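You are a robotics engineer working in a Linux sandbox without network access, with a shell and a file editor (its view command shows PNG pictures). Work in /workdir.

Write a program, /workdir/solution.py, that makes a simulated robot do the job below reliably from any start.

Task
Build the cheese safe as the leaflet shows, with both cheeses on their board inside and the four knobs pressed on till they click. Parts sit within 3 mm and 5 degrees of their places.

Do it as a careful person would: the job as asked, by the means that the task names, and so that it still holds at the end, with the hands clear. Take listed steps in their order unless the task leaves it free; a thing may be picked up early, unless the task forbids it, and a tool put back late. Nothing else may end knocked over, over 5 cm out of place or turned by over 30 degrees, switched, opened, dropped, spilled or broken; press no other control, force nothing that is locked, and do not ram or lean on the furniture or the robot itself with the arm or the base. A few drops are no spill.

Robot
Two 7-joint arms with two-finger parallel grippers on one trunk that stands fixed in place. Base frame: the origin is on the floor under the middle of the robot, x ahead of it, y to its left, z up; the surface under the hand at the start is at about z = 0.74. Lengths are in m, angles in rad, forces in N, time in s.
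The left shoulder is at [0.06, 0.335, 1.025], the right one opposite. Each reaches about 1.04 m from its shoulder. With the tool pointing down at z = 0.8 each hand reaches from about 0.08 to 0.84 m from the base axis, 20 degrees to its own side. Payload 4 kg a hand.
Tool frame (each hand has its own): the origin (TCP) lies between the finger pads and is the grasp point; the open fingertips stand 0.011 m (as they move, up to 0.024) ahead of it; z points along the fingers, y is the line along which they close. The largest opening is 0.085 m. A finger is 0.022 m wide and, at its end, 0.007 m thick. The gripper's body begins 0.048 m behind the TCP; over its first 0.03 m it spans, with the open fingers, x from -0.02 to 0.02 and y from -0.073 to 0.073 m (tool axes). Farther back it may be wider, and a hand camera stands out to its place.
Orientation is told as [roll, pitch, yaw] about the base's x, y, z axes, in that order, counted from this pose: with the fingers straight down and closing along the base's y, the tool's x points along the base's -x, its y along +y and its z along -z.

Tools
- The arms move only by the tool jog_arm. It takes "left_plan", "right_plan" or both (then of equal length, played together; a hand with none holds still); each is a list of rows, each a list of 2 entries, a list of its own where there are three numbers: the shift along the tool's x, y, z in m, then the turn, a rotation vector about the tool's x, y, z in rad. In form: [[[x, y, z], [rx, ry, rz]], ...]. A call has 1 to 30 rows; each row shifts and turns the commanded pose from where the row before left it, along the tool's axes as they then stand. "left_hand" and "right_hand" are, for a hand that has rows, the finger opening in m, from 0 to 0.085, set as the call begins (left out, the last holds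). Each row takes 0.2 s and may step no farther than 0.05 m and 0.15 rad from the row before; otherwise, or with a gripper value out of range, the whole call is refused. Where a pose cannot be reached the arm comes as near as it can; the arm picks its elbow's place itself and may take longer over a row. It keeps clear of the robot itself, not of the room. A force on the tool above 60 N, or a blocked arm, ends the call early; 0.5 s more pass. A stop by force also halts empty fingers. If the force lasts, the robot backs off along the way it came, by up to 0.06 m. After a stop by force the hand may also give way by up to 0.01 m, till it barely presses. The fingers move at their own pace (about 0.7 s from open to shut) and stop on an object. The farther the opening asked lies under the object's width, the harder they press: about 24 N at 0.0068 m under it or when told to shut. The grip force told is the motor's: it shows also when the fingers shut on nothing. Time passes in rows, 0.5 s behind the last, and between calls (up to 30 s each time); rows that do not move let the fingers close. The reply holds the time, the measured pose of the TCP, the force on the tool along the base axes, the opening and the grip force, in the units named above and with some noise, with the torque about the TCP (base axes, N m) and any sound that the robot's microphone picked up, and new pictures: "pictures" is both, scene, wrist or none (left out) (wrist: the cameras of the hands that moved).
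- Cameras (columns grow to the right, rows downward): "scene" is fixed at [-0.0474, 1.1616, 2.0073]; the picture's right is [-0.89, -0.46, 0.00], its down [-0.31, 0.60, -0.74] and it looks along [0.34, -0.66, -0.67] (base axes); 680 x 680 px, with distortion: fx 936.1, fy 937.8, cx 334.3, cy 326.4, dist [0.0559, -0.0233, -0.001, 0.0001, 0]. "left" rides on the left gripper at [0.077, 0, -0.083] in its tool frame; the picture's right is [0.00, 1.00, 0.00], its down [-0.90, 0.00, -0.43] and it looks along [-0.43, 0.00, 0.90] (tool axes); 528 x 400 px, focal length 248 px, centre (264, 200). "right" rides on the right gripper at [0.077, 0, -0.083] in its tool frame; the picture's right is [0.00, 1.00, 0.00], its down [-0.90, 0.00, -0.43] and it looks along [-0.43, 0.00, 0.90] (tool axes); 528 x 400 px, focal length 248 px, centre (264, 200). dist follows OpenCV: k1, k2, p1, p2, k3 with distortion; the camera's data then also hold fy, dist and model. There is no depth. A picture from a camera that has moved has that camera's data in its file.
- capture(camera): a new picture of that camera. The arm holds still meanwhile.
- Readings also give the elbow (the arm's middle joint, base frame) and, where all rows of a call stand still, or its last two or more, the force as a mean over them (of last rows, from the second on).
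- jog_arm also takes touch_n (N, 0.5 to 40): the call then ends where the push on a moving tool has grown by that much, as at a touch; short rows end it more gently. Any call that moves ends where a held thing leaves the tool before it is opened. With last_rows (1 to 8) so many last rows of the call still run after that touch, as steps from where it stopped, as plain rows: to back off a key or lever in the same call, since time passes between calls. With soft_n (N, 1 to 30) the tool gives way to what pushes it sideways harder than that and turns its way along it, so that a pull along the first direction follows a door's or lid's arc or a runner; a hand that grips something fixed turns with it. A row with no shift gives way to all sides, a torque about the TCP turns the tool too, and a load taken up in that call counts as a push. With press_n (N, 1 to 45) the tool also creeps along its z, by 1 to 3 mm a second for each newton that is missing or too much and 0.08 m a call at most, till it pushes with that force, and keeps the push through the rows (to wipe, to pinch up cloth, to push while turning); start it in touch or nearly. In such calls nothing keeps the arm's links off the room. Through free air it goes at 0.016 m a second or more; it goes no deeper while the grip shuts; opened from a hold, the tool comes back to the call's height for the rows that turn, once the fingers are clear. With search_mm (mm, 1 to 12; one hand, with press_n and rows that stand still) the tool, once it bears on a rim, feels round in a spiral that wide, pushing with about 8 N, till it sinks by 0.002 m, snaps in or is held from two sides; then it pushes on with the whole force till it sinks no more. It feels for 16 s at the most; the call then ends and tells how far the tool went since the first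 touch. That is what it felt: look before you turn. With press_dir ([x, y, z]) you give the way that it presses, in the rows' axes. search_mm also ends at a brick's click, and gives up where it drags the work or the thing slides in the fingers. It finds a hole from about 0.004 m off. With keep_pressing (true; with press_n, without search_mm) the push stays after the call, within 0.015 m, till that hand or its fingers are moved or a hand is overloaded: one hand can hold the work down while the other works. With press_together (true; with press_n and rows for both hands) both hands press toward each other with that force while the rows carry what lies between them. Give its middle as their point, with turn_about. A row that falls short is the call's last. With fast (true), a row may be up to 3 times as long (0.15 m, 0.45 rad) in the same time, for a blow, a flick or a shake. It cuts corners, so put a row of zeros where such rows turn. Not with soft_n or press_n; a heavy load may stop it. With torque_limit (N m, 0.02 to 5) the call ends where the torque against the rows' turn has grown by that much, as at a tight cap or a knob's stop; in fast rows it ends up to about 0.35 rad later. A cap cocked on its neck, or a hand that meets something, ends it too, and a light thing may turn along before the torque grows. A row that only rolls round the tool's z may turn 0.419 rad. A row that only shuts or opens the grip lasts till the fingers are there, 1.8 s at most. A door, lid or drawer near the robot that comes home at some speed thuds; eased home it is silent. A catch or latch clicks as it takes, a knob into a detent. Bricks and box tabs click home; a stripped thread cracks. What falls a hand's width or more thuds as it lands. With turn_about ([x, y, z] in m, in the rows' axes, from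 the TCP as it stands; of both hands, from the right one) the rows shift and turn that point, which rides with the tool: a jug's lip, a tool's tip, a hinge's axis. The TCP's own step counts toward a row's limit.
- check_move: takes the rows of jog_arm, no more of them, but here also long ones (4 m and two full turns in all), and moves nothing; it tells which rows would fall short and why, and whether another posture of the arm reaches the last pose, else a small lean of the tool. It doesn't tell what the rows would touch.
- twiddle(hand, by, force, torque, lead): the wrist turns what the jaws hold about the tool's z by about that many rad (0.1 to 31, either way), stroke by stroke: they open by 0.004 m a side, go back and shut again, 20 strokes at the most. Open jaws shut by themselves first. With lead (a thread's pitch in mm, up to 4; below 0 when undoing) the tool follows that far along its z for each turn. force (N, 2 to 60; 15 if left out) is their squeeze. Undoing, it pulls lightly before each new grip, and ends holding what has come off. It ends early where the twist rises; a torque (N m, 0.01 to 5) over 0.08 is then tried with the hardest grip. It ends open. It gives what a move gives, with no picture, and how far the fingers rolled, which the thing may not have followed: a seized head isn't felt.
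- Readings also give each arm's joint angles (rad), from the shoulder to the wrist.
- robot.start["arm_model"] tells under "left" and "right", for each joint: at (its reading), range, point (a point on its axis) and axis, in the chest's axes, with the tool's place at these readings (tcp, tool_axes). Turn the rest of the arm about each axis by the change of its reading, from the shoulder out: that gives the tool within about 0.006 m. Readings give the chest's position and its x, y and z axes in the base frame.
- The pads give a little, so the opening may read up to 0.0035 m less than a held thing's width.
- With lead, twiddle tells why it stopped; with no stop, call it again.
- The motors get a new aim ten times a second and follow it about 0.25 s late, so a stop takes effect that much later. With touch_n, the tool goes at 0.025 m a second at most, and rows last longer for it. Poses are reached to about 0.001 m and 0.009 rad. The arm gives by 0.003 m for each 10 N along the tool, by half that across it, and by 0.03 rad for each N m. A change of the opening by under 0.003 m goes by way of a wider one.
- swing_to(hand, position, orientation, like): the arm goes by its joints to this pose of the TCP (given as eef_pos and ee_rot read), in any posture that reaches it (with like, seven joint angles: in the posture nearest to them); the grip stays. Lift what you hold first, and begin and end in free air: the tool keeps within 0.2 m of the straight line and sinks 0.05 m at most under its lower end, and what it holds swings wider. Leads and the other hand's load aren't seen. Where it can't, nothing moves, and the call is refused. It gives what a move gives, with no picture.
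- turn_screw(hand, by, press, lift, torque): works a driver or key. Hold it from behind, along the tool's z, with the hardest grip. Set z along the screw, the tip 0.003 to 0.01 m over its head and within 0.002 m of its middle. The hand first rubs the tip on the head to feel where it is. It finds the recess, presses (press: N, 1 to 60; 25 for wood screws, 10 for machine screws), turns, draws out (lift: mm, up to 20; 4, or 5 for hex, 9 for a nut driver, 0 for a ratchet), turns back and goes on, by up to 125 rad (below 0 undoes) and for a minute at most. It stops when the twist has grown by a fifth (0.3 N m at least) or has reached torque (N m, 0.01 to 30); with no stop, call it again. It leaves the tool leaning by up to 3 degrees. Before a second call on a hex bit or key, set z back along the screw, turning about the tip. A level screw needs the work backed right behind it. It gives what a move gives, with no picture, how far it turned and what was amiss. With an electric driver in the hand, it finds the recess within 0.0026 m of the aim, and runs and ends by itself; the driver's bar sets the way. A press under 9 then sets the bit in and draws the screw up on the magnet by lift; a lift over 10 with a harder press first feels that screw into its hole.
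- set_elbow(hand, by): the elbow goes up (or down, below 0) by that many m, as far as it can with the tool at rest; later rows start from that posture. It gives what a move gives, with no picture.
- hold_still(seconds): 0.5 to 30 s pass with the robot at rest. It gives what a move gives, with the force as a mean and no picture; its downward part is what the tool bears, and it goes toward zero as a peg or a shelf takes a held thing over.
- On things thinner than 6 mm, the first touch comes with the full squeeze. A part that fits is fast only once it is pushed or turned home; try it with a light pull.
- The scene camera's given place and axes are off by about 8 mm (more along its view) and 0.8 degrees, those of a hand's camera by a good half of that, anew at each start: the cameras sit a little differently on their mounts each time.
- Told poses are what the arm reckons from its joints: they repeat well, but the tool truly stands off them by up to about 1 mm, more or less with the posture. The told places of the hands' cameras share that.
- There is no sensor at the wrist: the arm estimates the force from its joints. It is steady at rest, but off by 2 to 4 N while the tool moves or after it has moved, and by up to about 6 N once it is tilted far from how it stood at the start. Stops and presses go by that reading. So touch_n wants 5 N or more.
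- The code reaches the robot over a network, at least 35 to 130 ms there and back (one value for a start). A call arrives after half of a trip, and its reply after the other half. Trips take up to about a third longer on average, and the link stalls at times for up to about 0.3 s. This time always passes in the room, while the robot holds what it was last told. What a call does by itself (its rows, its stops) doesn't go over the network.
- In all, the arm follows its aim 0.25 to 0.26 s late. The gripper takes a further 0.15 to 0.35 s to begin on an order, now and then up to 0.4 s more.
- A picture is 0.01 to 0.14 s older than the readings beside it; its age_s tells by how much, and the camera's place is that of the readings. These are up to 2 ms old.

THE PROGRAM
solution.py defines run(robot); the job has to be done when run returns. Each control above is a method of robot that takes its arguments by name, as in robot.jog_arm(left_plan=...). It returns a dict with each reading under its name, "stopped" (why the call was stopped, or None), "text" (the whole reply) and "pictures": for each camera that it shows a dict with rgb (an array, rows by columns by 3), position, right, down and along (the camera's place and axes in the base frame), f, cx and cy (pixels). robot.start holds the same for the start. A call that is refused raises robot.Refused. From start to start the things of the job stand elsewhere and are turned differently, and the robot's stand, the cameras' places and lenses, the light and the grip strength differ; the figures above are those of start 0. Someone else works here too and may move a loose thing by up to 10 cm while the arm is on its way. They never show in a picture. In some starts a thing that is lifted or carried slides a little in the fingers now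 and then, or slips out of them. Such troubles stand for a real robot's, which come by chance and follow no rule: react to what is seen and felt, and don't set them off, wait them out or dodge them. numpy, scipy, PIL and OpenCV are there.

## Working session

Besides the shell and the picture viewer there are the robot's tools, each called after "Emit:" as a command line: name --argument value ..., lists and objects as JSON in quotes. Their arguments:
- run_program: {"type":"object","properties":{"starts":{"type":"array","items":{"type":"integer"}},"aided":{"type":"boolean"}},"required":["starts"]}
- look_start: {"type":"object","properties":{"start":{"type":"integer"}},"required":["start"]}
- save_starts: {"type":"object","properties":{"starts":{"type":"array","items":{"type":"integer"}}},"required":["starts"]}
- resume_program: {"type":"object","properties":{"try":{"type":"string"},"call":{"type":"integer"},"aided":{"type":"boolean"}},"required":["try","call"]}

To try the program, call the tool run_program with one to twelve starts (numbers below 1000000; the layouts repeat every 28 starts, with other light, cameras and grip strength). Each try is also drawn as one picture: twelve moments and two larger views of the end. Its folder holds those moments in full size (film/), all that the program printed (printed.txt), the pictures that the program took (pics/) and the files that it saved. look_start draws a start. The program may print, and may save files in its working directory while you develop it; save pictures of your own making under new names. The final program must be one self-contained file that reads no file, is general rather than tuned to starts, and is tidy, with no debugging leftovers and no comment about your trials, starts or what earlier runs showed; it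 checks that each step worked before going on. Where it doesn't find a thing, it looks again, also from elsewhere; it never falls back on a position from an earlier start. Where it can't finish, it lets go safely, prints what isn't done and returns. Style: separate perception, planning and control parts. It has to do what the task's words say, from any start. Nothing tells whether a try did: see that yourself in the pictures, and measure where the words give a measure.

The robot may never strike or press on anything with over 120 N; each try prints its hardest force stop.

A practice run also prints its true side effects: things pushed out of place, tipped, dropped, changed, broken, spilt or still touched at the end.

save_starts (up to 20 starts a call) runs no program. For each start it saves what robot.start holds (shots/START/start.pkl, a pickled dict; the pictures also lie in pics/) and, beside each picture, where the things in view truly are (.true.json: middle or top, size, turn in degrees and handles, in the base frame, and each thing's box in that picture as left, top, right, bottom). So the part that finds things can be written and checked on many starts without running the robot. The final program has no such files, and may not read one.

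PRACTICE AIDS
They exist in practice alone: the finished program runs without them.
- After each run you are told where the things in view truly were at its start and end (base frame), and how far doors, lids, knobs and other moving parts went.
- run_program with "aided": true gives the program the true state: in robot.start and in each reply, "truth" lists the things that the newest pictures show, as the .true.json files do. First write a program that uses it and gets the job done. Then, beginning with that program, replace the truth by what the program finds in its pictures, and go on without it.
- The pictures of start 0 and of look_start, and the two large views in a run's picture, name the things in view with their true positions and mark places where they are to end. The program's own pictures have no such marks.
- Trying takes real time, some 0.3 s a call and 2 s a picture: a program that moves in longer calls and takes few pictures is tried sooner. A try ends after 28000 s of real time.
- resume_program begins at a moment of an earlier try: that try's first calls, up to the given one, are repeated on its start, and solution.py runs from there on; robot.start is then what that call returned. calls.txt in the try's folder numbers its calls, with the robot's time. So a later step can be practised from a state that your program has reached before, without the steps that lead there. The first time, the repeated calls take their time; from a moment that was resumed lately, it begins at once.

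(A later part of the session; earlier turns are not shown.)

```bash
cd /workdir/dev; sed -n 1,130p src/45_planner.py
```

```text
@dataclass(eq=False)
class Grip:
    """Where the point between the pads sits in a thing's frame, and how wide the thing is there.

    A pinch takes a panel's rail from the flat side, with one fingertip down on the gauze; outward is
    the way along the tool's y to the other finger. For other grips it is zero.
    """
    pads: np.ndarray
    width: float
    opening: float
    cost: float = 0.0
    outward: int = 0

    @cached_property
    def tool(self):
        return self.pads @ inverse(pads_in_tool(self.width))

    @cached_property
    def onset(self):
        """Where the tool is brought with open fingers; for a pinch just off the panel, with the outer finger ahead."""
        if not self.outward:
            return self.tool
        roll = self.outward * 7 * DEG * self.tool[:3, 0]
        return turned(self.tool @ pose(-6 * MM * Z), roll, apply(self.pads, 4 * MM * Z))


def pads_in_tool(width):
    return pose((fingertip(width) - 10 * MM) * Z)


def along_pads(change):
    """The part of a change, told in the tool's axes, that shut fingers leave free."""
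    return pose(change[:3, 3] * (X + Z), turn(turn_vector(change[:3, :3]) * Y))


@dataclass(eq=False)
class Handling:
    """How a kind of part is gripped and how deep it goes into its seat; the measures are in mm."""
    name: str
    heights: tuple
    widths: tuple
    spare: float
    depth: float
    steepest: float = 60
    lean: float = 0

    def spread(self, heights, pitches, back=0.0):
        """Grips at headings all round a part; the later heights and the pitches that hide its foot cost more."""
        grips = []
        for (index, width), pitch, height in itertools.product(enumerate(self.widths), pitches, heights):
            pads = hand_pose(height * MM * Z, 2 * np.pi * index / len(self.widths), pitch * DEG) @ pose(-back * MM * Z)
            cost = max(pitch - self.steepest, 0) / 20 + 0.2 * heights.index(height) + back / 20
            grips.append(Grip(pads, width * MM, (width + self.spare) * MM, cost))
        return grips

    def crosswise(self, *heights):
        """Grips from the side, as for a part that lies flat."""
        plain, pitches = replace(self, steepest=180, spare=10), np.r_[-130:-45:10, 50:135:10]
        return [grip for back in (0, 3) for grip in plain.spread(heights, pitches, back)]

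    @cached_property
    def grips(self):
        """The grips by which the part goes into its seat."""
        return self.spread(self.heights, range(-40, 61, 5))

    @cached_property
    def rescues(self):
        """The grips by which it is taken up after a fall; on posts and panels they leave the top to the other hand."""
        shape = PARTS[self.name]
        if shape is POST:
            return self.crosswise(42, 32)
        if "panel" not in self.name:
            return replace(self, spare=13).spread(self.heights, np.r_[-40:66:5, 70:175:10], 4.5) + self.grips
        length, inset, grips = shape.size[0], (RAIL - 1) / 2 * MM, []
        rails = [(np.array([x, 0, inset]), -Z) for x in np.array([0, -0.18, 0.18, -0.32, 0.32]) * length]
        rails += [(np.array([side * (length / 2 - inset), 0, 25 * MM]), side * X) for side in (-1, 1)]
        for index, (point, out) in enumerate(rails):
            for face, way in itertools.product((Y, -Y), (1, -1)):
                across = np.c_[np.cross(way * out, face), way * out, face]
                pads = pose(point - 9 * MM * face, across)
                grips.append(Grip(pads, RAIL * MM, 18 * MM, 0.8 + 0.08 * min(index, 5), way))
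            for way, pitch, deep in itertools.product((1, -1), (-25, 0, 25), (7, 1)):
                edgeways = np.c_[np.cross(way * Y, -out), way * Y, -out] @ turn(pitch * DEG * Y)
                grips.append(Grip(pose(point - deep * MM * out, edgeways), 6 * MM, 22 * MM, 0.2 * (deep == 1)))
        return grips

    @cached_property
    def relays(self):
        """The grips by which it is moved to a better place on the table."""
        return self.crosswise(60, 45, 75, 28, 94) if self.name == "post" else self.rescues


HANDLING = {handling.name: handling for handling in (
    Handling("board", heights=(22, 26), widths=(44, 14) * 2, spare=24, depth=5),
    Handling("cheese", heights=(13.5, 17), widths=(44.5,) * 24, spare=22, depth=0),
    Handling("post", heights=(78, 88), widths=(22,) * 4, spare=14, depth=TENON, steepest=15),
    Handling("short panel", heights=(68, 80), widths=(6, 6), spare=16, depth=90, steepest=5, lean=13 * DEG),
    Handling("long panel", heights=(68, 80), widths=(6, 6), spare=16, depth=90, steepest=5, lean=13 * DEG),
    Handling("roof", heights=(25, 32), widths=(32,) * 24, spare=24, depth=21),
    Handling("knob", heights=(14, 18), widths=(23,) * 24, spare=22, depth=12))}


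@dataclass(eq=False)
class Seat:
    """A place for a part: its pose on the carrier (or on the table), and the seats whose parts guide it there."""
    name: str
    carrier: Thing
    offset: np.ndarray
    guides: tuple = ()
    part: Thing = None
    done: bool = False
    clicked: bool = False
    tries: int = 0

    @property
    def drawn(self):
        """The pose for the part, as the leaflet draws it."""
        return self.carrier.pose @ self.offset if self.carrier else self.offset

    @property
    def goal(self):
        """The pose for the part, after where its guides really stand."""
        goal, guides = self.drawn, [guide for guide in self.guides if guide.part]
        if not guides:
            return goal
        tops = [guide.part.shape.size[2] * Z for guide in guides]
        meant = np.array([apply(guide.drawn, top) @ (1, 1j, 0) for guide, top in zip(guides, tops)])
        found = np.array([apply(guide.part.pose, top) @ (1, 1j, 0) for guide, top in zip(guides, tops)])
```

```bash
cd /workdir/dev; sed -n 395,625p src/45_planner.py
```

```text
            if np.isfinite(option.cost):
                option.cost += crowding(option, seat.spun(option.spin), hover, seat.carrier)
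            if option.cost < (best.cost if best else np.inf):
                best = option
        return best

    def allows(self, plan, grip):
        """Whether a transfer can be carried through with another grip."""
        seat, place = plan.seat, plan.seat.spun(plan.spin)
        strain = self.strain(plan.arm.linkage, place @ grip.tool, seat.hover)
        return np.isfinite(strain + self.crowding(plan.arm, plan.thing, place, grip, seat.hover, seat.carrier))

    def picks(self, arm, thing, grips):
        """The easiest few ways for an arm to take a thing up."""
        costs = self.taking(arm, thing, grips)
        picks = (Pick(costs[index] + self.crowding(arm, thing, thing.pose, grips[index], self.DRAW, thing.holder),
                      arm, thing, grips[index]) for index in np.argsort(costs) if np.isfinite(costs[index]))
        return easiest(picks)

    def placings(self, arm, thing, seat, grips):
        """The easiest few ways for an arm that has a thing in its hand to put it into a seat."""
        def placing(row, column):
            spin, grip = seat.spins[row], grips[column]
            crowding = self.crowding(arm, thing, seat.spun(spin), grip, seat.hover, seat.carrier)
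            return Transfer(costs[row, column] + crowding, arm, thing, grip, seat, spin)

        costs = self.setting(arm, seat, grips, seat.hover) + [grip.cost for grip in grips]
        cells = zip(*np.unravel_index(np.argsort(costs, axis=None), costs.shape))
        return easiest(placing(*cell) for cell in cells if np.isfinite(costs[cell]))

    def meeting(self, giver, taker):
        """A pose in free air, as low as may be, at which one hand can take a thing from the other; or None."""
        left, right = (pick.grip.tool for pick in sorted((giver, taker), key=lambda pick: -pick.arm.outward))
        coming = [taker.grip.tool @ pose(-back * Z) for back in np.linspace(0, self.REACH_IN, 4)]
        if abs(left[:3, 2] @ right[:3, 2]) > 0.99:
            return None
        for tool in coming:
            fingers = apply(inverse(giver.grip.tool) @ tool, hand_points(taker.grip.opening))
            if box_distance(hand_boxes(giver.grip.opening), fingers) < 12 * MM:
                return None
        ahead, across = unit(left[:3, 2] + right[:3, 2]), unit(left[:3, 2] - right[:3, 2])
        own = pose((left[:3, 3] + right[:3, 3]) / 2, np.c_[np.cross(across, ahead), across, ahead])
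        hands = [(giver.arm, giver.grip.tool), (taker.arm, coming[0]), (taker.arm, coming[-1])]
        body = np.vstack([giver.thing.shape.skin, *[apply(tool, hand_points(0.04)) for _, tool in hands]])
        relief, options = self.relief(giver.thing), []
        choices = itertools.product((0.45, 0.53, 0.61), (-0.12, 0, 0.12), (0, -0.4, 0.4), (0.2, 0.6, 1.0))
        for x, y, heading, lean in choices:
            place = hand_pose((x, y, 1), heading, lean) @ inverse(own)
            place = shifted(place, (relief.depth(apply(place, body)) + 0.05) * Z)
            strain = sum(np.linalg.norm(arm.linkage.stretch(place @ tool)) for arm, tool in hands)
            options.append((place[2, 3] + 0.05 * abs(heading) + 0.1 * abs(strain - 1.5), place))
        for _, place in sorted(options, key=lambda option: option[0]):
            postures = [arm.linkage.posture(place @ tool) for arm, tool in hands]
            if all(angles is not None and abs(angles[5]) < 1.85 and abs(angles[6]) < 2.6 for angles in postures):
                return place
        return None

    def handover(self, arms, thing, seat):
        """The easiest way for one arm to take a thing up and for the other to bring it to a seat; or None."""
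        handling, pairs = HANDLING[thing.name], []
        for giver, taker in itertools.permutations(arms):
            picks = self.picks(giver, thing, handling.rescues)
            pairs += itertools.product(picks, self.placings(taker, thing, seat, handling.grips) if picks else ())
        for pick, placing in sorted(pairs, key=lambda pair: pair[0].cost + pair[1].cost):
            if (meeting := self.meeting(pick, placing)) is not None:
                return replace(placing, cost=pick.cost + placing.cost, giver=pick, meeting=meeting)
        return None

    def rack_seats(self, thing):
        """The free places for a part in its rack."""
        racks = {rack.name: rack for rack in self.bench.things}
        seats = [Seat(part.name, racks[part.holder.name], part.pose) for group in kit(0) for part in group[1:]]
        twins = [other for other in self.bench.besides(thing) if other.name == thing.name]
        return [seat for seat in seats
                if seat.name == thing.name and not any(seat.holds(twin, 15 * MM, np.pi) for twin in twins)]

    def table_seats(self, thing, attitude):
        """Some handy places on the table with room round them, for a thing that is turned like that."""
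        shape, radius = thing.shape, np.linalg.norm(thing.shape.size) / 2
        spots = np.array(list(itertools.product(np.arange(0.35, 0.85, 0.02), np.arange(-0.6, 0.6, 0.02))))
        nearest = cKDTree(self.points(thing)[:, :2]).query(spots)[0]
        room = np.minimum(nearest, list(map(self.bench.margin, spots))) - radius
        costs = np.where(room > 10 * MM, np.linalg.norm(spots - (0.5, 0), axis=1) - 5 * np.minimum(room, 0.05), np.inf)
        resting = pose(rotation=attitude[:3, :3]) @ pose(-shape.centre)
        height, seats = self.bench.height - apply(resting, shape.skin)[:, 2].min(), []
        while len(seats) < 6 and np.isfinite(costs.min()):
            spot = spots[costs.argmin()]
            seats.append(Seat(thing.name, None, shifted(resting, (*spot, height))))
            costs[np.linalg.norm(spots - spot, axis=1) < 0.1] = np.inf
        return seats

    def stowage(self, arm, load):
        """How to put the thing in the hand aside; None if there is no room."""
        thing, slender = load.thing, load.thing.shape is POST or "panel" in load.thing.name
        standing = self.rack_seats(thing) if slender else self.table_seats(thing, np.eye(4))
        for seats in (standing, self.table_seats(thing, load.origin), self.table_seats(thing, thing.pose)):
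            placings = [placing for seat in seats for placing in self.placings(arm, thing, seat, [load.actual])]
            if placings:
                return min(placings, key=lambda placing: placing.cost)
        return None

    def first_move(self, arms, thing, seat, relays=2):
        """How to begin bringing a thing to a seat, if need be by way of its rack, the other hand or the table."""
        handling, racked = HANDLING[thing.name], self.rack_seats(thing)
        if tilt_of(thing.pose) < 30 * DEG and (plan := self.transfer(arms, [thing], seat, handling.grips)):
            return plan
        if thing.holder or not any(self.picks(arm, thing, handling.relays) for arm in arms):
            return None
        for target in [seat, *racked] if racked else ():
            if plan := self.handover(arms, thing, target):
                return plan
        stages, halfway = [(np.eye(4), 0)] if relays > 0 and not racked else [], [thing.pose]
        if thing.shape is CHEESE and tilt_of(thing.pose) > 150 * DEG:
            halfway = [pose(rotation=CHEESE_ON_SIDE) @ upright(yaw=quarter * np.pi / 2) for quarter in range(4)]
        for attitude, rest in stages + [(attitude, 1) for attitude in halfway if relays > 1 and thing.fallen]:
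            for spare in self.table_seats(thing, attitude):
                if plan := self.transfer(arms, [thing], spare, handling.relays):
                    with thing.supposed(spare.spun(plan.spin)):
                        if self.first_move(arms, thing, seat, rest):
                            return plan
        return None

    def rescue(self, arms, thing, seat):
        """The first move for a thing that lies about, whichever way up it is best regarded; or None.

        A cheese is left upside down only where it can't be turned over.
        """
        plans = []
        for label in (thing.pose, thing.pose @ thing.shape.flip)[:1 + (thing.shape.reversible and thing.fallen)]:
            with thing.supposed(label):
                if plan := self.first_move(arms, thing, seat):
                    plans.append((plan.cost + 2 * (plan.seat is not seat) + tilt_of(plan.seat.goal), label, plan))
            if plans and thing.shape is CHEESE:
                break
        _, thing.pose, plan = min(plans, key=lambda entry: entry[0], default=(0, thing.pose, None))
        return plan

    def runs(self, carrier, longest):
        """For each way in which a thing can slide freely over the table, its shifts by 1, 2, ... cm."""
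        points = self.points(*self.bench.family(carrier))

        def leeway(shift):
            place = shifted(carrier.pose, shift)
            margins = map(self.bench.margin, apply(place, box_corners(carrier.shape.boxes[0])))
            return min(box_distance(carrier.shape.boxes, apply(inverse(place), points)), *margins)

        least, lengths = min(12 * MM, leeway(0 * X) - MM), np.arange(0.01, longest + MM, 0.01)
        runs = (np.outer(lengths, turn(angle * DEG * Z) @ X) for angle in range(0, 360, 15))
        runs = (list(itertools.takewhile(lambda shift: leeway(shift) > least, run)) for run in runs)
        return [run for run in runs if run]

    def nudges(self, thing, way):
        """Where shut fingers may be set down to move a thing that way: behind it, or on a flat panel's gauze."""
        dragged = "panel" in thing.name and abs(thing.pose[2, 1]) > 0.8
        if dragged:
            along = way @ thing.pose[:3, :3] * (X + Z)
            inside = np.min((thing.shape.size / 2 - 25 * MM)[::2] / (np.abs(along[::2]) + 1e-9))
            spot = apply(thing.pose, thing.shape.centre + inside * along) + 3 * MM * Z
        else:
            spot = thing.centre + way * (np.min((thing.skin - thing.centre) @ way) - 18 * MM)
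            spot[2] = thing.skin[:, 2].min()
        tools = [hand_pose(spot + (4 + 10 * np.cos(pitch) + 11 * abs(np.sin(pitch))) * MM * Z, heading, pitch)
                 for heading in np.arange(0, 360, 15) * DEG for pitch in np.arange(-54, 55, 18) * DEG]
        return [Grip(inverse(thing.pose) @ tool, 0, 2 * MM, outward=int(dragged)) for tool in tools]

    def poke(self, arms, thing):
        """How shut fingers can get a thing that no grip takes into the open: their pick and the shift; or None."""
        points, floor = self.points(thing), thing.skin[:, 2].min()

        def awkwardness(shift):
            spot = (thing.centre + shift)[:2]
            room = np.min(np.linalg.norm(points[:, :2] - spot, axis=1) - 0.4 * (points[:, 2] - floor))
            room = min(room - thing.shape.radii.max(), 0.03)
            return np.linalg.norm(spot - (0.55, 0)) - 8 * room - self.bench.margin(spot) / 4

        def pushes(run):
            way = unit(run[0])
            for pick in itertools.chain(*(self.picks(arm, thing, self.nudges(thing, way)) for arm in arms)):
                for shift in run[1:]:
                    place = shifted(thing.pose, shift + 10 * MM * way)
                    if np.isinf(self.crowding(pick.arm, thing, place, pick.grip, 0, None)):
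                        break
                    yield awkwardness(shift) + 0.03 * pick.cost, pick, shift

        best, rated = (np.inf, None, None), [(min(map(awkwardness, run)), run) for run in self.runs(thing, 0.12)]
        for least, run in sorted(rated, key=lambda entry: entry[0]):
            if least < best[0] - 0.03:
                best = min([best, *pushes(run)], key=lambda push: push[0])
        return best[1] and best[1:]

    def base_shift(self, arms, base, seats):
        """How to slide the base so that the arms can fill all the seats; no shift where they can as it stands."""
        tools = [np.array([seat.spun(spin) for spin in seat.spins])[:, None]
                 @ np.array([grip.tool for grip in HANDLING[seat.name].grips]) for seat in seats]

        def hardest(shift):
            return max(min(self.strain(arm.linkage, pose(shift) @ poses, seat.hover).min() for arm in arms)
                       for seat, poses in zip(seats, tools))

        if hardest(0 * X) < 0.45:
            return 0 * X
        nearer = [shift for run in self.runs(base, 0.16) for shift in run if shift[0] < 0]
        return min([0 * X, *nearer], key=lambda shift: min(hardest(shift), 9) + 2 * np.linalg.norm(shift))

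    def way_clearing(self, arms, things, seat, racks):
        """A rack and a shift of it after which one of the things can be brought to the seat with ease; or None."""
        def cost(rack, shift):
            self.bench.move(rack, pose(shift))
            plans = (self.first_move(arms, thing, seat, int(thing.fallen)) for thing in things)
            least = min((plan.cost for plan in plans if plan), default=np.inf)
            self.bench.move(rack, pose(-shift))
            return least

        near = [rack for rack in racks if min(np.linalg.norm(thing.centre - rack.centre) for thing in things) < 0.3]
        for steps in (4, 7, 10):
            options = [(cost(rack, run[-1]), rack, run[-1]) for rack in near for run in self.runs(rack, steps / 100)
                       if len(run) == steps]
            if options := [option for option in options if np.isfinite(option[0])]:
                return min(options, key=lambda option: option[0])[1:]
        return None


def first(results):
    """The first result that is something, or None."""
    return next(filter(None, results), None)


def easiest(options, count=10):
    """The first few options that are possible at all, by their cost."""
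    possible = (option for option in options if np.isfinite(option.cost))
    return sorted(itertools.islice(possible, count), key=lambda option: option.cost)
```

```bash
cd /workdir/dev; awk '/^52[0-9] /,/^549 /' ../runs/036_start220/notes.txt | cut -c1-170 | head -90
```

```text
520 jog l t1749 r5 p[0.6243, -0.1769, 0.9591] F[-0.8, 2.4, -0.4] w0.0562 g0.2 q3 -0.34 wrist  
     fit roof+0 v1 0.85/161 d[ 0.4 -0.5  1. ] r[-2. -1. -1.]
     fit roof+0 v1 0.86/165 d[ 0.4 -0.6  1.3] r[-2. -2. -1.]
PLAN knob left pitch 30 cost 0.93h18
521 jog l t1756 r17 p[0.5911, 0.3817, 0.959] F[-1.3, 0.5, 0.9] w0.0456 g0.0 q3 -0.23 _hand=0.045  
522 jog l t1762 r5 p[0.5915, 0.3821, 0.8131] F[-1.1, -1.7, -0.8] w0.0456 g0.1 q3 -0.12 uch_n=12 wrist  
     fit knob+0 v1 0.93/29 d[-0.6 -0.1 -0.1] r[ 0. -0.  0.]
     fit knob+0 v1 0.93/29 d[-0.6 -0.1 -0.2] r[ 0. -0.  0.]
523 jog l t1763 r1 p[0.591, 0.3812, 0.7933] F[-1.2, 0.4, 1.0] w0.0456 g0.1 q3 -0.11   
524 jog l t1765 r2 p[0.591, 0.3818, 0.7701] F[-0.8, -1.0, 1.2] w0.0456 g0.0 q3 -0.10 uch_n=10 wrist  
     fit knob+0 v1 0.73/32 d[ 0.2 -0.1  0.3] r[-0.  0.  0.]
     fit knob+0 v1 0.73/32 d[ 0.2 -0.1  0.3] r[-0.  0.  0.]
525 jog l t1767 r6 p[0.5911, 0.3818, 0.7704] F[-0.3, -0.3, 0.9] w0.0224 g24.9 q3 -0.10 _hand=0  
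526 jog l t1769 r6 p[0.5913, 0.3815, 0.7952] F[-1.4, 1.4, -1.1] w0.0224 g24.8 q3 -0.11   
527 jog l t1776 r30 p[0.6779, -0.0517, 0.9498] F[0.5, 0.9, -1.4] w0.022 g24.9 q3 0.11   
528 jog l t1778 r10 p[0.7097, -0.2144, 0.9497] F[-1.1, 1.1, -1.1] w0.022 g24.6 q3 0.07 wrist  
     TRUE [ -84. -362.  160.] tilt 0
     fit base+12 v1 0.86/31 d[-0.1 -0.2 -0.1] r[ 0. -0.  4.]
     fit base+12 v1 0.87/32 d[-0.2 -0.2 -0.1] r[0. 0. 5.]
     fit post+0 v1 0.00/0 d[ 0. -0.  0.] r[ 0.  0. -0.]
     fit knob+0 v1 0.71/21 d[-1.1 -0.9 -0.4] r[-6.  1. -0.]
     HOLD d[-1.6 -0.9 -0.3] r[-6.  4. -0.]
529 jog l t1780 r3 p[0.7102, -0.2148, 0.9247] F[-1.3, 1.8, -2.3] w0.022 g24.3 q3 0.07 uch_n=8 wrist  
     TRUE [ -69. -362.  140.] tilt 0
     fit base+12 v1 0.67/19 d[-0.  -0.2 -0.1] r[ 0.  0. -0.]
     fit base+12 v1 0.66/19 d[ 0.1 -0.2 -0.1] r[ 0.  0. -0.]
     fit post+0 v1 0.00/0 d[0. 0. 0.] r[ 0.  0. -0.]
     fit knob+0 v1 0.78/19 d[-0.5  0.2  0.5] r[ 5.  2. -0.]
     HOLD d[-2.1 -0.6  0.2] r[-2.  7. -0.]
530 jog l t1782 r3 p[0.7102, -0.2148, 0.914] F[0.8, 1.9, 0.1] w0.022 g25.1 q3 0.07 uch_n=8 wrist  
     TRUE [ -64. -362.  130.] tilt 0
     fit base+12 v1 0.68/10 d[ 0.5  0.1 -0. ] r[-0.  0.  1.]
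     fit base+12 v1 0.68/10 d[0.5 0.1 0. ] r[0. 0. 1.]
     fit post+0 v1 0.00/0 d[0. 0. 0.] r[ 0.  0. -0.]
     fit knob+0 v1 0.72/19 d[-0.3 -0.4  0.5] r[3. 2. 0.]
     HOLD d[-2.4 -1.   0.7] r[1. 9. 0.]
531 jog l t1784 r3 p[0.711, -0.2156, 0.9116] F[-1.1, 0.2, 0.0] w0.0224 g24.7 q3 0.07 uch_n=7 stopped in row 1 (left hand): TOUCH 
532 jog l t1785 r3 p[0.7118, -0.2161, 0.9107] F[-0.9, 0.7, 0.9] w0.022 g24.9 q3 0.07 uch_n=10 stopped in row 2 (left hand): TOUCH 
533 jog l t1786 r1 p[0.7117, -0.2161, 0.9107] F[-0.7, 0.7, 0.9] w0.022 g24.8 q3 0.07 wrist  
     TRUE [ -65. -363.  124.] tilt 0
     fit knob+0 v1 0.29/19 d[ 0.7 -0.2  0. ] r[0. 1. 0.]
     fit knob+0 v1 0.74/20 d[-0.3 -0.1 -0. ] r[ 0. -0.  0.]
MISHAP the knob doesn't go in; trying again
534 jog l t1787 r3 p[0.7119, -0.216, 0.926] F[-0.7, 1.2, -1.0] w0.022 g25.5 q3 0.07   
535 jog l t1788 r3 p[0.7103, -0.2159, 0.9525] F[-1.8, 0.6, -2.5] w0.022 g24.6 q3 0.07 wrist  
     TRUE [ -86. -364.  161.] tilt 0
536 swi r t1795 r0 p[0.6247, -0.3739, 1.0267] F[1.7, -0.2, -0.3] w0.022 g0.1 q3 -0.03   
     fit base+12 v1 0.82/41 d[ 0.   0.2 -0.1] r[-0.  1.  0.]
     fit base+12 v1 0.82/41 d[ 0.   0.2 -0.1] r[0. 1. 0.]
     fit post+0 v1 0.00/0 d[ 0. -0.  0.] r[-0.  0.  0.]
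537 jog r t1796 r1 p[0.6246, -0.3739, 1.027] F[1.8, -0.3, -0.4] w0.022 g0.1 q3 -0.03 wrist  
     fit base+12 v1 0.71/485 d[-0.5 -0.1  0.7] r[ 1.  0. -3.]
     fit knob+0 v2 0.54/87 d[-0.1 -0.1  0.4] r[-34. -13.  -0.]
     HOLD d[-2.5 -1.1  1.1] r[-33.  -4.  -0.]
538 jog l t1798 r3 p[0.7095, -0.2158, 0.9264] F[-0.6, -0.3, -0.2] w0.022 g24.3 q3 0.10 uch_n=8 wrist  
     TRUE [ -70. -358.  152.] tilt 0
     fit base+12 v1 0.72/18 d[-0.1 -0.2 -0.1] r[ 0.  0. -1.]
     fit base+12 v1 0.73/18 d[-0.1 -0.3 -0.1] r[ 0.  0. -3.]
     fit post+0 v1 0.00/0 d[-0.  0.  0.] r[ 0.  0. -0.]
539 jog r t1800 r1 p[0.6246, -0.3739, 1.0269] F[1.8, -0.2, -0.2] w0.022 g0.0 q3 -0.03 wrist  
     fit base+12 v1 0.72/477 d[-0.4 -0.1  0.5] r[ 1.  0. -2.]
     fit knob+0 v2 0.53/84 d[-0.2 -0.1  0. ] r[-39.   1.  -0.]
     HOLD d[-2.7 -1.1  1.2] r[-72.  -3.  -0.]
540 jog l t1801 r3 p[0.7088, -0.2167, 0.9154] F[0.0, 0.3, 0.0] w0.022 g24.6 q3 0.13 uch_n=8 wrist  
     TRUE [ -66. -353.  157.] tilt 0
     fit base+12 v1 0.69/14 d[-0.2 -0.7 -0. ] r[ 0. -0.  0.]
     fit base+12 v1 0.67/14 d[-0.3 -1.1  0. ] r[0. 0. 4.]
     fit post+0 v1 0.00/0 d[-0.  0.  0.] r[0. 0. 0.]
541 jog r t1802 r1 p[0.6246, -0.3739, 1.0269] F[1.9, 0.0, -0.6] w0.022 g0.1 q3 -0.03 wrist  
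     fit base+12 v1 0.70/463 d[-0.5 -0.1  0.5] r[ 1.  0. -3.]
     fit knob+0 v2 0.49/97 d[-0.1 -0.1  0.2] r[-96.  12.  -1.]
     HOLD d[-2.8 -1.1  1.5] r[-168.    9.   -1.]
542 jog l t1804 r2 p[0.71, -0.217, 0.9153] F[-1.2, -0.2, -0.3] w0.022 g25.1 q3 0.17   
543 jog l t1805 r2 p[0.7085, -0.2175, 0.9149] F[-0.5, 0.9, -1.1] w0.022 g24.6 q3 0.19   
544 jog l t1806 r3 p[0.7088, -0.218, 0.9116] F[-0.9, 0.2, 1.6] w0.022 g25.0 q3 0.19 uch_n=7 stopped in row 1 (left hand): TOUCH 
545 jog l t1807 r3 p[0.7095, -0.2192, 0.9109] F[-1.5, 1.9, 1.0] w0.0224 g24.4 q3 0.19 uch_n=10 stopped in row 2 (left hand): TOUCH 
546 jog l t1808 r1 p[0.7095, -0.2192, 0.9109] F[-1.3, 2.1, 1.0] w0.0224 g24.8 q3 0.19 wrist  
     TRUE [ -65. -340.  179.] tilt 0
547 jog r t1809 r1 p[0.6246, -0.3738, 1.0269] F[1.9, 0.1, -0.1] w0.022 g0.0 q3 -0.04 wrist  
     fit base+12 v1 0.70/460 d[-0.2 -0.   0.4] r[ 1.  1. -2.]
     fit knob+0 v2 0.28/68 d[-1.  -0.6  0.2] r[ 1. -1. -0.]
     fit knob+0 v2 0.41/96 d[-0.2 -0.1  0.1] r[-1. -1.  0.]
MISHAP the knob doesn't go in; trying again
548 jog l t1810 r3 p[0.709, -0.2186, 0.927] F[-0.1, 1.2, -1.8] w0.0224 g24.3 q3 0.19   
549 jog l t1812 r3 p[0.7092, -0.217, 0.952] F[-1.5, 2.3, -0.8] w0.0224 g24.8 q3 0.18 wrist  
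```

```bash
cd /workdir/dev; sed -n 130,395p src/45_planner.py
```

```text
        found = np.array([apply(guide.part.pose, top) @ (1, 1j, 0) for guide, top in zip(guides, tops)])
        yaw = np.angle(np.vdot(meant - meant.mean(), found - found.mean()))
        shift = found.mean() - meant.mean()
        return shifted(turned(goal, yaw * Z, goal[:3, 3]), (shift.real, shift.imag, 0))

    @property
    def spins(self):
        """The turns about the upright with which the part may sit here."""
        ways = PARTS[self.name].symmetry if self.carrier else 0
        ways = 4 if self.carrier and self.carrier.shape is POST_RACK else ways
        return np.linspace(0, 2 * np.pi, ways or 24, endpoint=False)

    def spun(self, spin):
        goal = self.goal
        return turned(goal, spin * Z, apply(goal, PARTS[self.name].centre))

    @property
    def depth(self):
        """How far the part goes in."""
        if not self.carrier:
            return 0
        return (HANDLING[self.name].depth if self.carrier.shape is BASE else TENON) * MM

    @property
    def hover(self):
        """How far above its goal the part is clear of all that it has to pass."""
        return self.depth + (29 if self.guides and "panel" in self.name else 15) * MM

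    def holds(self, part, distance=2.5 * MM, angle=4 * DEG):
        """Whether a part is in this place."""
        error, shape = inverse(self.goal) @ part.pose, part.shape
        twisted = abs(wrapped(shape.symmetry * yaw_of(error))) / max(shape.symmetry, 1)
        off = np.linalg.norm(apply(error, shape.centre) - shape.centre)
        return off < distance and max(tilt_of(error), twisted) < angle


def leaflet_seats(base):
    """The seats in the order of the leaflet's steps; within a step, the farthest comes first."""
    def seat(name, x, y, z, yaw=0.0, guides=()):
        return Seat(name, base, upright(x * MM, y * MM, z * MM, yaw), tuple(guides))

    def panel(name, index):
        ends = posts[index - 1], posts[index]
        return seat(name, *(CORNERS[index - 1] + CORNERS[index]) / 2, BASE_TOP, (index + 1) * np.pi / 2, ends)

    eaves = BASE_TOP - TENON + POST_TOP
    board = [seat("board", 0, 0, BASE_TOP)]
    cheeses = [seat("cheese", x, 0, BASE_TOP + 8, guides=board) for x in (-34, 34)]
    posts = [seat("post", *at, BASE_TOP - TENON, index * np.pi / 2) for index, at in enumerate(CORNERS)]
    knobs = [seat("knob", *at, eaves + PLATE, guides=[post]) for at, post in zip(CORNERS, posts)]
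    steps = [board, cheeses, posts, [panel("short panel", 0), panel("short panel", 2)],
             [panel("long panel", 1), panel("long panel", 3)], [seat("roof", 0, 0, eaves, guides=posts)], knobs]
    return [seat for step in steps for seat in sorted(step, key=lambda seat: -seat.drawn[0, 3])]


@dataclass
class Pick:
    """Which arm takes which thing by which grip."""
    cost: float
    arm: "Arm"
    thing: Thing
    grip: Grip


@dataclass
class Transfer(Pick):
    """A pick and the seat that it leads to; with a giver, the other arm hands the thing over at the meeting pose."""
    seat: Seat
    spin: float
    giver: Pick = None
    meeting: np.ndarray = None


class Load(NamedTuple):
    """A thing in the hand, its pose in the tool frame, the grip that was meant, and its pose before it was taken."""
    thing: Thing
    hold: np.ndarray
    grip: Grip
    origin: np.ndarray

    @property
    def actual(self):
        """The grip as it is after the thing has slid along the pads or swung about them."""
        error = inverse(self.grip.pads) @ inverse(self.hold) @ pads_in_tool(self.grip.width)
        return replace(self.grip, pads=self.grip.pads @ along_pads(error), outward=0)


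class Relief:
    """How high the table and the things on it stand, on a grid; the things are widened by a margin."""

    CELL = 5 * MM
    CORNER = np.array([-0.5, -1.5])

    def __init__(self, floor, points, margin):
        heights = np.full((400, 600), floor)
        np.maximum.at(heights, self.cells(points), points[:, 2])
        reach = 2 * round(margin / self.CELL) + 1
        self.heights = cv2.dilate(heights, cv2.getStructuringElement(cv2.MORPH_ELLIPSE, (reach, reach)))

    def cells(self, points):
        return tuple(np.clip(((points[:, :2] - self.CORNER) / self.CELL).astype(int), 0, (399, 599)).T)

    def depth(self, points):
        """How far the points have to rise to be above it all."""
        return np.max(self.heights[self.cells(points)] - points[:, 2])


class Paths:
    """Finds ways for the hands among the things on the bench."""

    CLEAR = 20 * MM
    SAG = 20 * MM

    def __init__(self, bench):
        self.bench = bench

    def points(self, *without):
        return np.vstack([thing.skin for thing in self.bench.things if thing not in without])

    def relief(self, *without):
        return Relief(self.bench.height, self.points(*without), self.CLEAR)

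    def route(self, linkage, angles, start, end, opening, load=None):
        """A path that crosses just over all things on the way, and one that comes down from there to the end; or None.

        A load is kept low, so that it doesn't fall far, but with room under it to slide in the fingers.
        """
        relief, body, lowest = self.relief(load and load.thing), hand_points(opening), 0
        if not load:
            lowest = max(start[2, 3], end[2, 3], self.points(*self.bench.named("leaflet"))[:, 2].max() + 0.05)

        def height(tool):
            eased = linkage.eased(tool)
            sunk = relief.depth(apply(eased @ load.hold, load.thing.shape.skin)) + self.SAG if load else -np.inf
            return max(tool[2, 3] + max(relief.depth(apply(eased, body)), sunk) + self.CLEAR, lowest)

        least = yaw_of(end @ inverse(start))
        for spin in (least, least - np.copysign(2 * np.pi, least)):
            unspun = turned(end, -spin * Z, end[:3, 3])
            length, angle = gap(start, unspun)
            count = int(max(length / (0.019 if load else 0.04), (abs(spin) + angle) / 0.13)) + 1
            across = [between(start, unspun, share) for share in np.linspace(0, 1, count + 1)]
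            across = [turned(tool, spin * Z * index / count, tool[:3, 3]) for index, tool in enumerate(across)]
            heights = ndimage.maximum_filter1d([height(tool) for tool in across], 3)
            heights[[0, -1]] = np.maximum(heights[[0, -1]], (start[2, 3], end[2, 3]))
            heights = np.max(heights - 0.025 * np.abs(np.subtract.outer(*[np.arange(count + 1)] * 2)), axis=1)
            across = [shifted(tool, (z - tool[2, 3]) * Z) for tool, z in zip(across, heights)]
            legs = [start, *across], [across[-1], end]
            over, down = ([linkage.eased(tool) for tool in stepped(leg, 0.04, 0.14)] for leg in legs)
            if linkage.follows(over + down, angles):
                return over, down
        return None

    def gateway(self, linkage, end, height, opening, load=None):
        """A pose at a height that the arm can swing to, and the route from there to the end; or None."""
        above = shifted(end, max(height - end[2, 3], 0) * Z)
        plumb = hand_pose(above[:3, 3], yaw_of(end))
        for share, back in itertools.product((0, 0.3, 0.6, 1), (0, 0.1)):
            gate = linkage.eased(shifted(between(above, plumb, share), -back * X))
            if (angles := linkage.posture(gate)) is not None:
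                if route := self.route(linkage, angles, gate, end, opening, load):
                    return gate, route
        return None

    def nooks(self):
        """The points beside and in the big things at which a small one is hidden from afar."""
        base, = self.bench.named("base")
        sides = np.array([X, -X, Y, -Y]) * (BASE.size / 2 + 20 * MM)
        middles = [thing.centre for thing in self.bench.named("panel rack", "post rack", "base")]
        return [*apply(base.pose, sides), *middles]

    def lookouts(self, arms, thing, spot):
        """Poses from which a hand camera shows a thing at a spot from several sides, each with its arm."""
        relief, height, found = self.relief(), self.bench.height + 0.18 + 0.35 * thing.shape.size.max(), []
        for heading in np.array([40, -40, 130, -130]) * DEG:
            tool = hand_pose((*spot[:2], height), heading) @ pose(0.05 * X)
            arm = min(arms, key=lambda arm: np.linalg.norm(arm.linkage.stretch(tool)))
            tool = shifted(tool, max(relief.depth(apply(arm.linkage.eased(tool), hand_points(0.085))) + 0.05, 0) * Z)
            if arm.linkage.posture(arm.linkage.eased(tool)) is not None:
                found.append((arm, arm.linkage.eased(tool)))
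        return sorted(found, key=lambda lookout: lookout[0].outward)

    def watchposts(self, watcher, worker, point):
        """Poses from which one arm's camera shows the flat side of what the other holds at a point, the best first."""
        relief, bones, posts = self.relief(), worker.linkage.bones(worker.angles), []
        for heading, pitch, distance in itertools.product(range(-165, 181, 15), (55, 40), (0.22, 0.28)):
            tool = hand_pose(point, heading * DEG, pitch * DEG) @ pose(-distance * Z)
            facing = abs(tool[:3, 2] @ worker.tool[:3, 1])
            if facing > 0.3 and relief.depth(apply(tool, hand_points(0.085))) < -0.07:
                if (angles := watcher.linkage.posture(tool)) is not None:
                    way = np.linspace(watcher.angles, angles, 9)
                    apart = min(cdist(watcher.linkage.bones(step), bones).min() for step in way)
                    posts += [(facing + 4 * min(apart, 0.26) - 4 * distance, tool)] * int(apart > 0.19)
        return [tool for _, tool in sorted(posts, key=lambda post: -post[0])]


class Planner(Paths):
    """Chooses arms, grips and the places by way of which a part gets to its seat."""

    DRAW = 25 * MM
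    REACH_IN = 90 * MM

    def strain(self, linkage, tools, rise, lean=0.0):
        """How awkward each of some poses is, coming straight down by rise; endless where it is out of reach."""
        stretch = linkage.stretch(tools)
        length = np.linalg.norm(stretch, axis=-1)
        over = np.maximum(length, np.linalg.norm(stretch + rise * Z, axis=-1)) - linkage.REACH
        wrist = wrapped(np.arctan2(tools[..., 1, 0], tools[..., 0, 0]) - linkage.bearing(tools))
        tilt = np.arccos(np.clip(-tools[..., 2, 2], -1, 1))
        cost = tilt ** 2 + 0.01 * wrist ** 2 + 3 * np.maximum(over + 0.015, 0) + 15 * np.maximum(over, 0)
        cramped = (length < 0.33) | (np.linalg.norm((stretch + linkage.shoulder)[..., :2], axis=-1) < 0.29)
        possible = (over <= lean * linkage.WRIST) & (tilt < 66 * DEG) & (np.abs(tools[..., 2, 1]) < 0.8) & ~cramped
        return np.where(possible, cost + 2 * tools[..., 2, 1] ** 2, np.inf)

    def taking(self, arm, thing, grips):
        """The strain of taking a thing by each of some grips."""
        tools = thing.pose @ np.array([grip.tool for grip in grips])
        return self.strain(arm.linkage, tools, self.DRAW, HANDLING[thing.name].lean) + [grip.cost for grip in grips]

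    def setting(self, arm, seat, grips, hover):
        """The strain of filling a seat, for each of its spins and each of some grips."""
        places = np.array([seat.spun(spin) for spin in seat.spins])
        return self.strain(arm.linkage, places[:, None] @ np.array([grip.tool for grip in grips]), hover)

    def crowding(self, arm, thing, place, grip, rise, holder):
        """A cost for how near the hand comes to things on its way down to a grip; endless where it can't go."""
        linkage, tool, boxes = arm.linkage, place @ grip.onset, hand_boxes(grip.opening)
        tools = [linkage.eased(shifted(tool, up * lane(tool))) for up in (0, 0.012, 0.025, 0.05, 0.08, 0.12, 0.17)]
        corners = np.vstack([box_corners(box) for box in (*boxes, *finger_boxes(grip.width)[:2])])
        if apply(tools[0], corners)[:, 2].min() < self.bench.height + MM:
            return np.inf
        close = np.vstack([apply(place, thing.shape.skin), *([holder.skin] if holder else [])])
        others, room = self.points(thing, holder), 12 * MM
        for index, frame in enumerate(map(inverse, tools)):
            room = box_distance(boxes, apply(frame, others), room)
            if room < 2 * MM or index < 3 and box_distance(boxes, apply(frame, close), 2 * MM) < MM:
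                return np.inf
        rises = 0, rise, self.bench.height + 0.25 - tool[2, 3]
        if any(linkage.posture(linkage.eased(shifted(tool, up * Z))) is None for up in rises):
            return np.inf
        return (12 * MM - room) ** 2 * 4e3 + (15 * self.hollow(others, place @ grip.pads) if grip.outward else 0)

    def hollow(self, points, pads):
        """How much air there is behind a panel where it is to be pinched, so that it would give way."""
        behind = apply(pads, 12 * MM * Z)
        return min(behind[2] - self.bench.height, np.linalg.norm(points - behind, axis=1).min())

    def transfer(self, arms, things, seat, grips, hover=None):
        """The easiest way for one arm to bring one of the things, which are alike, to a seat; or None."""
        hover, options, known, best = seat.hover if hover is None else hover, [], {}, None
        for arm, thing in itertools.product(arms, things):
            costs = self.setting(arm, seat, grips, hover) + self.taking(arm, thing, grips)
            options += [Transfer(costs[row, column], arm, thing, grips[column], seat, spin)
                        for row, spin in enumerate(seat.spins) for column in np.flatnonzero(np.isfinite(costs[row]))]

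        def crowding(option, place, rise, holder):
            key = option.arm, option.thing, tuple((place @ option.grip.tool)[:3].round(3).ravel() + 0)
            if key not in known:
                known[key] = self.crowding(option.arm, option.thing, place, option.grip, rise, holder)
            return known[key]

        for option in sorted(options, key=lambda option: option.cost):
            if best and option.cost > best.cost - 0.02:
                break
            option.cost += crowding(option, option.thing.pose, self.DRAW, option.thing.holder)
            if np.isfinite(option.cost):
```

```bash
cd /workdir/dev; sed -n 195,262p src/20_shapes.py; cat r1.py; cat ed.py; sed -n 1,60p k1.py
```

```text
@lru_cache(maxsize=64)
def hand_points(opening):
    return box_points(hand_boxes(opening), 15 * MM)


@dataclass(eq=False)
class Thing:
    """A thing stands on the table or in its holder, unless it has fallen; it is astray while its pose is in doubt.

    Its haunts are the places where it may be then: each a holder with a pose on it, or None with a pose on the table.
    Its mirages are points where it seemed to be from afar, but wasn't to be seen from nearby.
    Its glimpses are the points that suited it best in earlier searches, each with the first view of that search.
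    Its fumbles are the failed tries to take it up as it lies.
    """
    name: str
    shape: Shape
    pose: np.ndarray
    holder: "Thing" = None
    fallen: bool = False
    astray: bool = False
    haunts: tuple = ()
    mirages: tuple = ()
    glimpses: tuple = ()
    fumbles: int = 0

    @property
    def centre(self):
        return apply(self.pose, self.shape.centre)

    @property
    def skin(self):
        return apply(self.pose, self.shape.skin)

    @property
    def haunt(self):
        return self.holder, inverse(self.holder.pose) @ self.pose if self.holder else self.pose

    def distance(self, point):
        """How far a point is from the thing, up to 5 cm; below zero when it is inside."""
        x, y, z = apply(inverse(self.pose), point)
        solids = zip(np.split(self.shape.boxes, [self.shape.squares]), [(x, y, z), (np.hypot(x, y), 0, z)])
        return min(box_distance(boxes, np.array([local])) for boxes, local in solids if len(boxes))

    def moved(self, change):
        return Thing(self.name, self.shape, change @ self.pose)

    @contextmanager
    def supposed(self, place):
        """Has the thing at another pose for a while."""
        real, self.pose = self.pose, place
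        yield
        self.pose = real


def kit(height):
    """The things of the job as they rest at first, in groups that stand together, each round the z axis."""
    def single(name, shape):
        return [Thing(name, shape, upright(z=height))]

    posts, panels = single("post rack", POST_RACK), single("panel rack", PANEL_RACK)
    foot = height + RACK_FLOOR * MM
    posts += [Thing("post", POST, upright(x * MM, 0, foot), posts[0]) for x in POST_HOLES]
    panels += [Thing(name, PARTS[name], upright(0, y * MM, foot), panels[0]) for y, name in PANEL_SLOTS.items()]
    small = [single(name, PARTS[name]) for name in ["cheese"] * 2 + ["knob"] * 4]
    return [single("base", BASE), single("roof", ROOF), panels, single("board", BOARD), posts,
            single("leaflet", LEAFLET), *small]
# offline: replay the reviews of a run
from lib import *
from p1 import NAMES,A
import sys,os
def reviews(run): return [f for f in run_data(run)[1] if f['n']==-1]
_O={}
def outline_of(run):
    if run not in _O: _O[run]=Chart(views_of(pics(run)[:8])[0],*Bench.AREA).table(0.74)
    return _O[run]
def restore(run,f):
    P=run_data(run)[0];B=Bench();B.outline=outline_of(run);B.height=f['height']
    B.things=[Thing(b[0],SHAPES[b[0]],b[1].copy(),None,b[3],b[4]) for b in f['bench']]
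    for t,b in zip(B.things,f['bench']):
        t.holder=None if b[2] is None else B.things[b[2]]
        if len(b)>5: t.haunts=[(None if h is None else B.things[h],p) for h,p in b[5]]
    views=[]
    for n,m,bal in zip(f['ns'],f['mounts'],f['balance']):
        s=P[n];c=Camera();c.mount,c.balance=m,bal;views.append(View(s['pic'],c,tool_of(s['out'],s['side']),s['out'][s['side']+'_width']))
    T=[]
    for n in f['ns']:
        tr=P[n]['out'].get('truth') or [];T+=tr['things'] if isinstance(tr,dict) else tr
    return B,views,T
def err(t,T,B=None):
    m=[x for x in T if NAMES.get(x['name'])==t.name and not (B and any(np.linalg.norm(o.centre-x['centre'])<0.012 for o in B.things if o.name==t.name and not o.astray))]
    if not m: return '?'
    x=min(m,key=lambda x:np.linalg.norm(t.centre-x['centre']));return f"{np.linalg.norm(t.centre-x['centre'])*1e3:.0f}mm t{tilt_of(t.pose)/DEG:.0f}/{x['tilt']}"
def arms_of(run): st=load_log(run)[0][2];return [A(st,'left'),A(st,'right')]
def cases(args):
    for arg in args:
        run,*ns=arg.split(':');run='026_start'+run if '_' not in run else run
        for f in reviews(run):
            if ns and str(f['ns'][0]) not in ns or len(f['ns'])>8: continue
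            B,views,T=restore(run,f)
            for part in [t for t in B.things if t.astray and t.name in PARTS]: yield f"{run[1:3]}_{run[9:]}:{f['ns'][0]} v{len(views)} {part.name}",B,views,T,part
if __name__=='__main__':
    for label,B,views,T,part in cases(sys.argv[1:]):
        t0=time.time();W=Swarm(B,part,views);S=[(m,W.credit(t.pose),t) for m,t in B.sightings(part,views,W) if B.has_room(t,B.besides(part))];S=sorted(S,key=lambda x:-x[0]-0.1*x[1])
        o=S[:1]
        for x in S[1:]:
            if len(o)<3 and all(np.linalg.norm(x[2].centre-y[2].centre)>0.008 for y in o): o.append(x)
        print(label,' '.join(f'[{m:.2f} {c:.1f} {err(t,T,B)} {(t.centre*1e3).round() if os.environ.get("AT") else ""}]' for m,c,t in o),f'{time.time()-t0:.0f}s',flush=True)
P='45_planner.py';J='60_job.py';V='30_perception.py';C='50_control.py';S='20_shapes.py';G='10_geometry.py';K='40_linkage.py';H='00_head.py'
def sub(f,a,b):
    f='/workdir/dev/src/'+f;s=open(f).read();assert s.count(a)==1,(f,a,s.count(a));open(f,'w').write(s.replace(a,b))
def redef(f,start,end,new):
    f='/workdir/dev/src/'+f;s=open(f).read();assert s.count(start)==1,(start,s.count(start));i=s.index(start);j=s.index(end,i+len(start)) if end else len(s);open(f,'w').write(s[:i]+new+s[j:])
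# offline: the whole job on a kinematic fake robot, with random drops; perception is told the truth
from p1 import *
import lib, traceback
G=lib.__dict__
class Refused(Exception): pass
class Fake:
    Refused=Refused
    def __init__(s,layout):
        s.start=dict(pickle.load(open(f'/workdir/shots/{layout}/start.pkl','rb')));s.start['pictures']={}
        s.L={k:A(s.start,k).linkage for k in('left','right')};s.q={k:np.array(s.start[k+'_joint angles']) for k in s.L}
        s.aim={k:s.L[k].forward(s.q[k])[0] for k in s.L};s.w={k:.085 for k in s.L};s.notes=[];s.job=None;s.calls=0
    def reply(s,stopped=None):
        o={'stopped':stopped}
        for k,L in s.L.items():
            T=L.forward(s.q[k])[0];o.update({k+'_eef_pos':T[:3,3],k+'_ee_rot':Rotation.from_matrix(T[:3,:3]@Arm.DOWN).as_euler('xyz'),k+'_joint angles':s.q[k],k+'_force':[0,0,0],k+'_width':s.w[k],k+'_finger_force':0})
        return o
    def check(s,k,T,what):
        J=s.job;B=J.bench;load=J.load;skip=[load and load.thing,getattr(J,'target',None)]
        pts=np.vstack([t.skin for t in B.things if t not in skip]);boxes=hand_boxes(round(s.w[k],3))
        if box_distance(boxes,apply(inverse(T),pts),2*MM)<-1.5*MM:
            t=min((t for t in B.things if t not in skip),key=lambda t:box_distance(boxes,apply(inverse(T),t.skin)));s.note(f'HIT {what} {t.name}')
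        if apply(T,np.vstack([box_corners(b) for b in boxes]))[:,2].min()<B.height-2*MM: s.note('HIT table') if 'panel' not in getattr(J,'target').name else 0
    def note(s,t):
        if t not in s.notes[-3:]: s.notes.append(t)
    def jog_arm(s,**kw):
        s.calls+=1;k='left' if 'left_plan' in kw else 'right';L=s.L[k]
        if k+'_hand' in kw: s.w[k]=kw[k+'_hand'] or getattr(s.job,'width',0)
        for i,(d,r) in enumerate(kw[k+'_plan']):
            assert np.linalg.norm(d)<=.05 and np.linalg.norm(r)<=.15
            s.aim[k]=s.aim[k]@pose(d,turn(r));q=L.solve(s.aim[k],s.q[k])
            if q is None or np.any((q<L.low)|(q>L.high)):
                q=L.posture(s.aim[k]) if q is not None and abs(q[6])<L.high[6] else None
                if q is None: s.note('SHORT');s.aim[k]=L.forward(s.q[k])[0];return s.reply()
            s.q[k]=q
            if np.any(d) or np.any(r): s.check(k,s.aim[k],'jog')
        return s.reply()
    def swing_to(s,hand,position,orientation,like):
        s.calls+=1;L=s.L[hand];old=s.q[hand];s.q[hand]=np.array(like);s.aim[hand]=L.forward(s.q[hand])[0];s.check(hand,s.aim[hand],'swing');return s.reply()
    def hold_still(s,**kw): return s.reply()
ok=lambda *a,**k:Fit(np.eye(4),.9,100,True)
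Bench.track=Bench.track_held=Bench.discord=ok;Bench.track_guide=Bench.face_grooves=Bench.face_top=lambda *a:None
class NoView: told=np.eye(4)
Arm.view=NoView();Arm.holds=lambda s,w:True;Arm.grip_gently=lambda s,w:s.shut()
def review(s,views,d=0):
    for t in s.things: t.astray=False
    return []
Bench.review=review
def lower(s,plan): s.arm.follow(shifted(s.arm.aim,-s.still_up(plan.seat)*Z));s.arm.sounds.append('snap')
Handler.lower=lower
_reach=Handler.reach
def reach(s,pick):
    s.target=pick.thing;s.width=pick.grip.width;_reach(s,pick)
Handler.reach=reach
_rescue=Planner.rescue
def rescue(s,arms,thing,seat):
    was=thing.pose;plan=_rescue(s,arms,thing,seat)
    if thing.shape is CHEESE and not np.allclose(was,thing.pose): G['print']('RELABEL')
    elif plan and os.environ.get('V'): G['print'](f'p{np.arctan2(plan.grip.pads[2,0],-plan.grip.pads[2,2])/DEG:.0f}>t{tilt_of(plan.seat.goal)/DEG:.0f} c{plan.cost:.1f}')
    return plan
Planner.rescue=rescue
```

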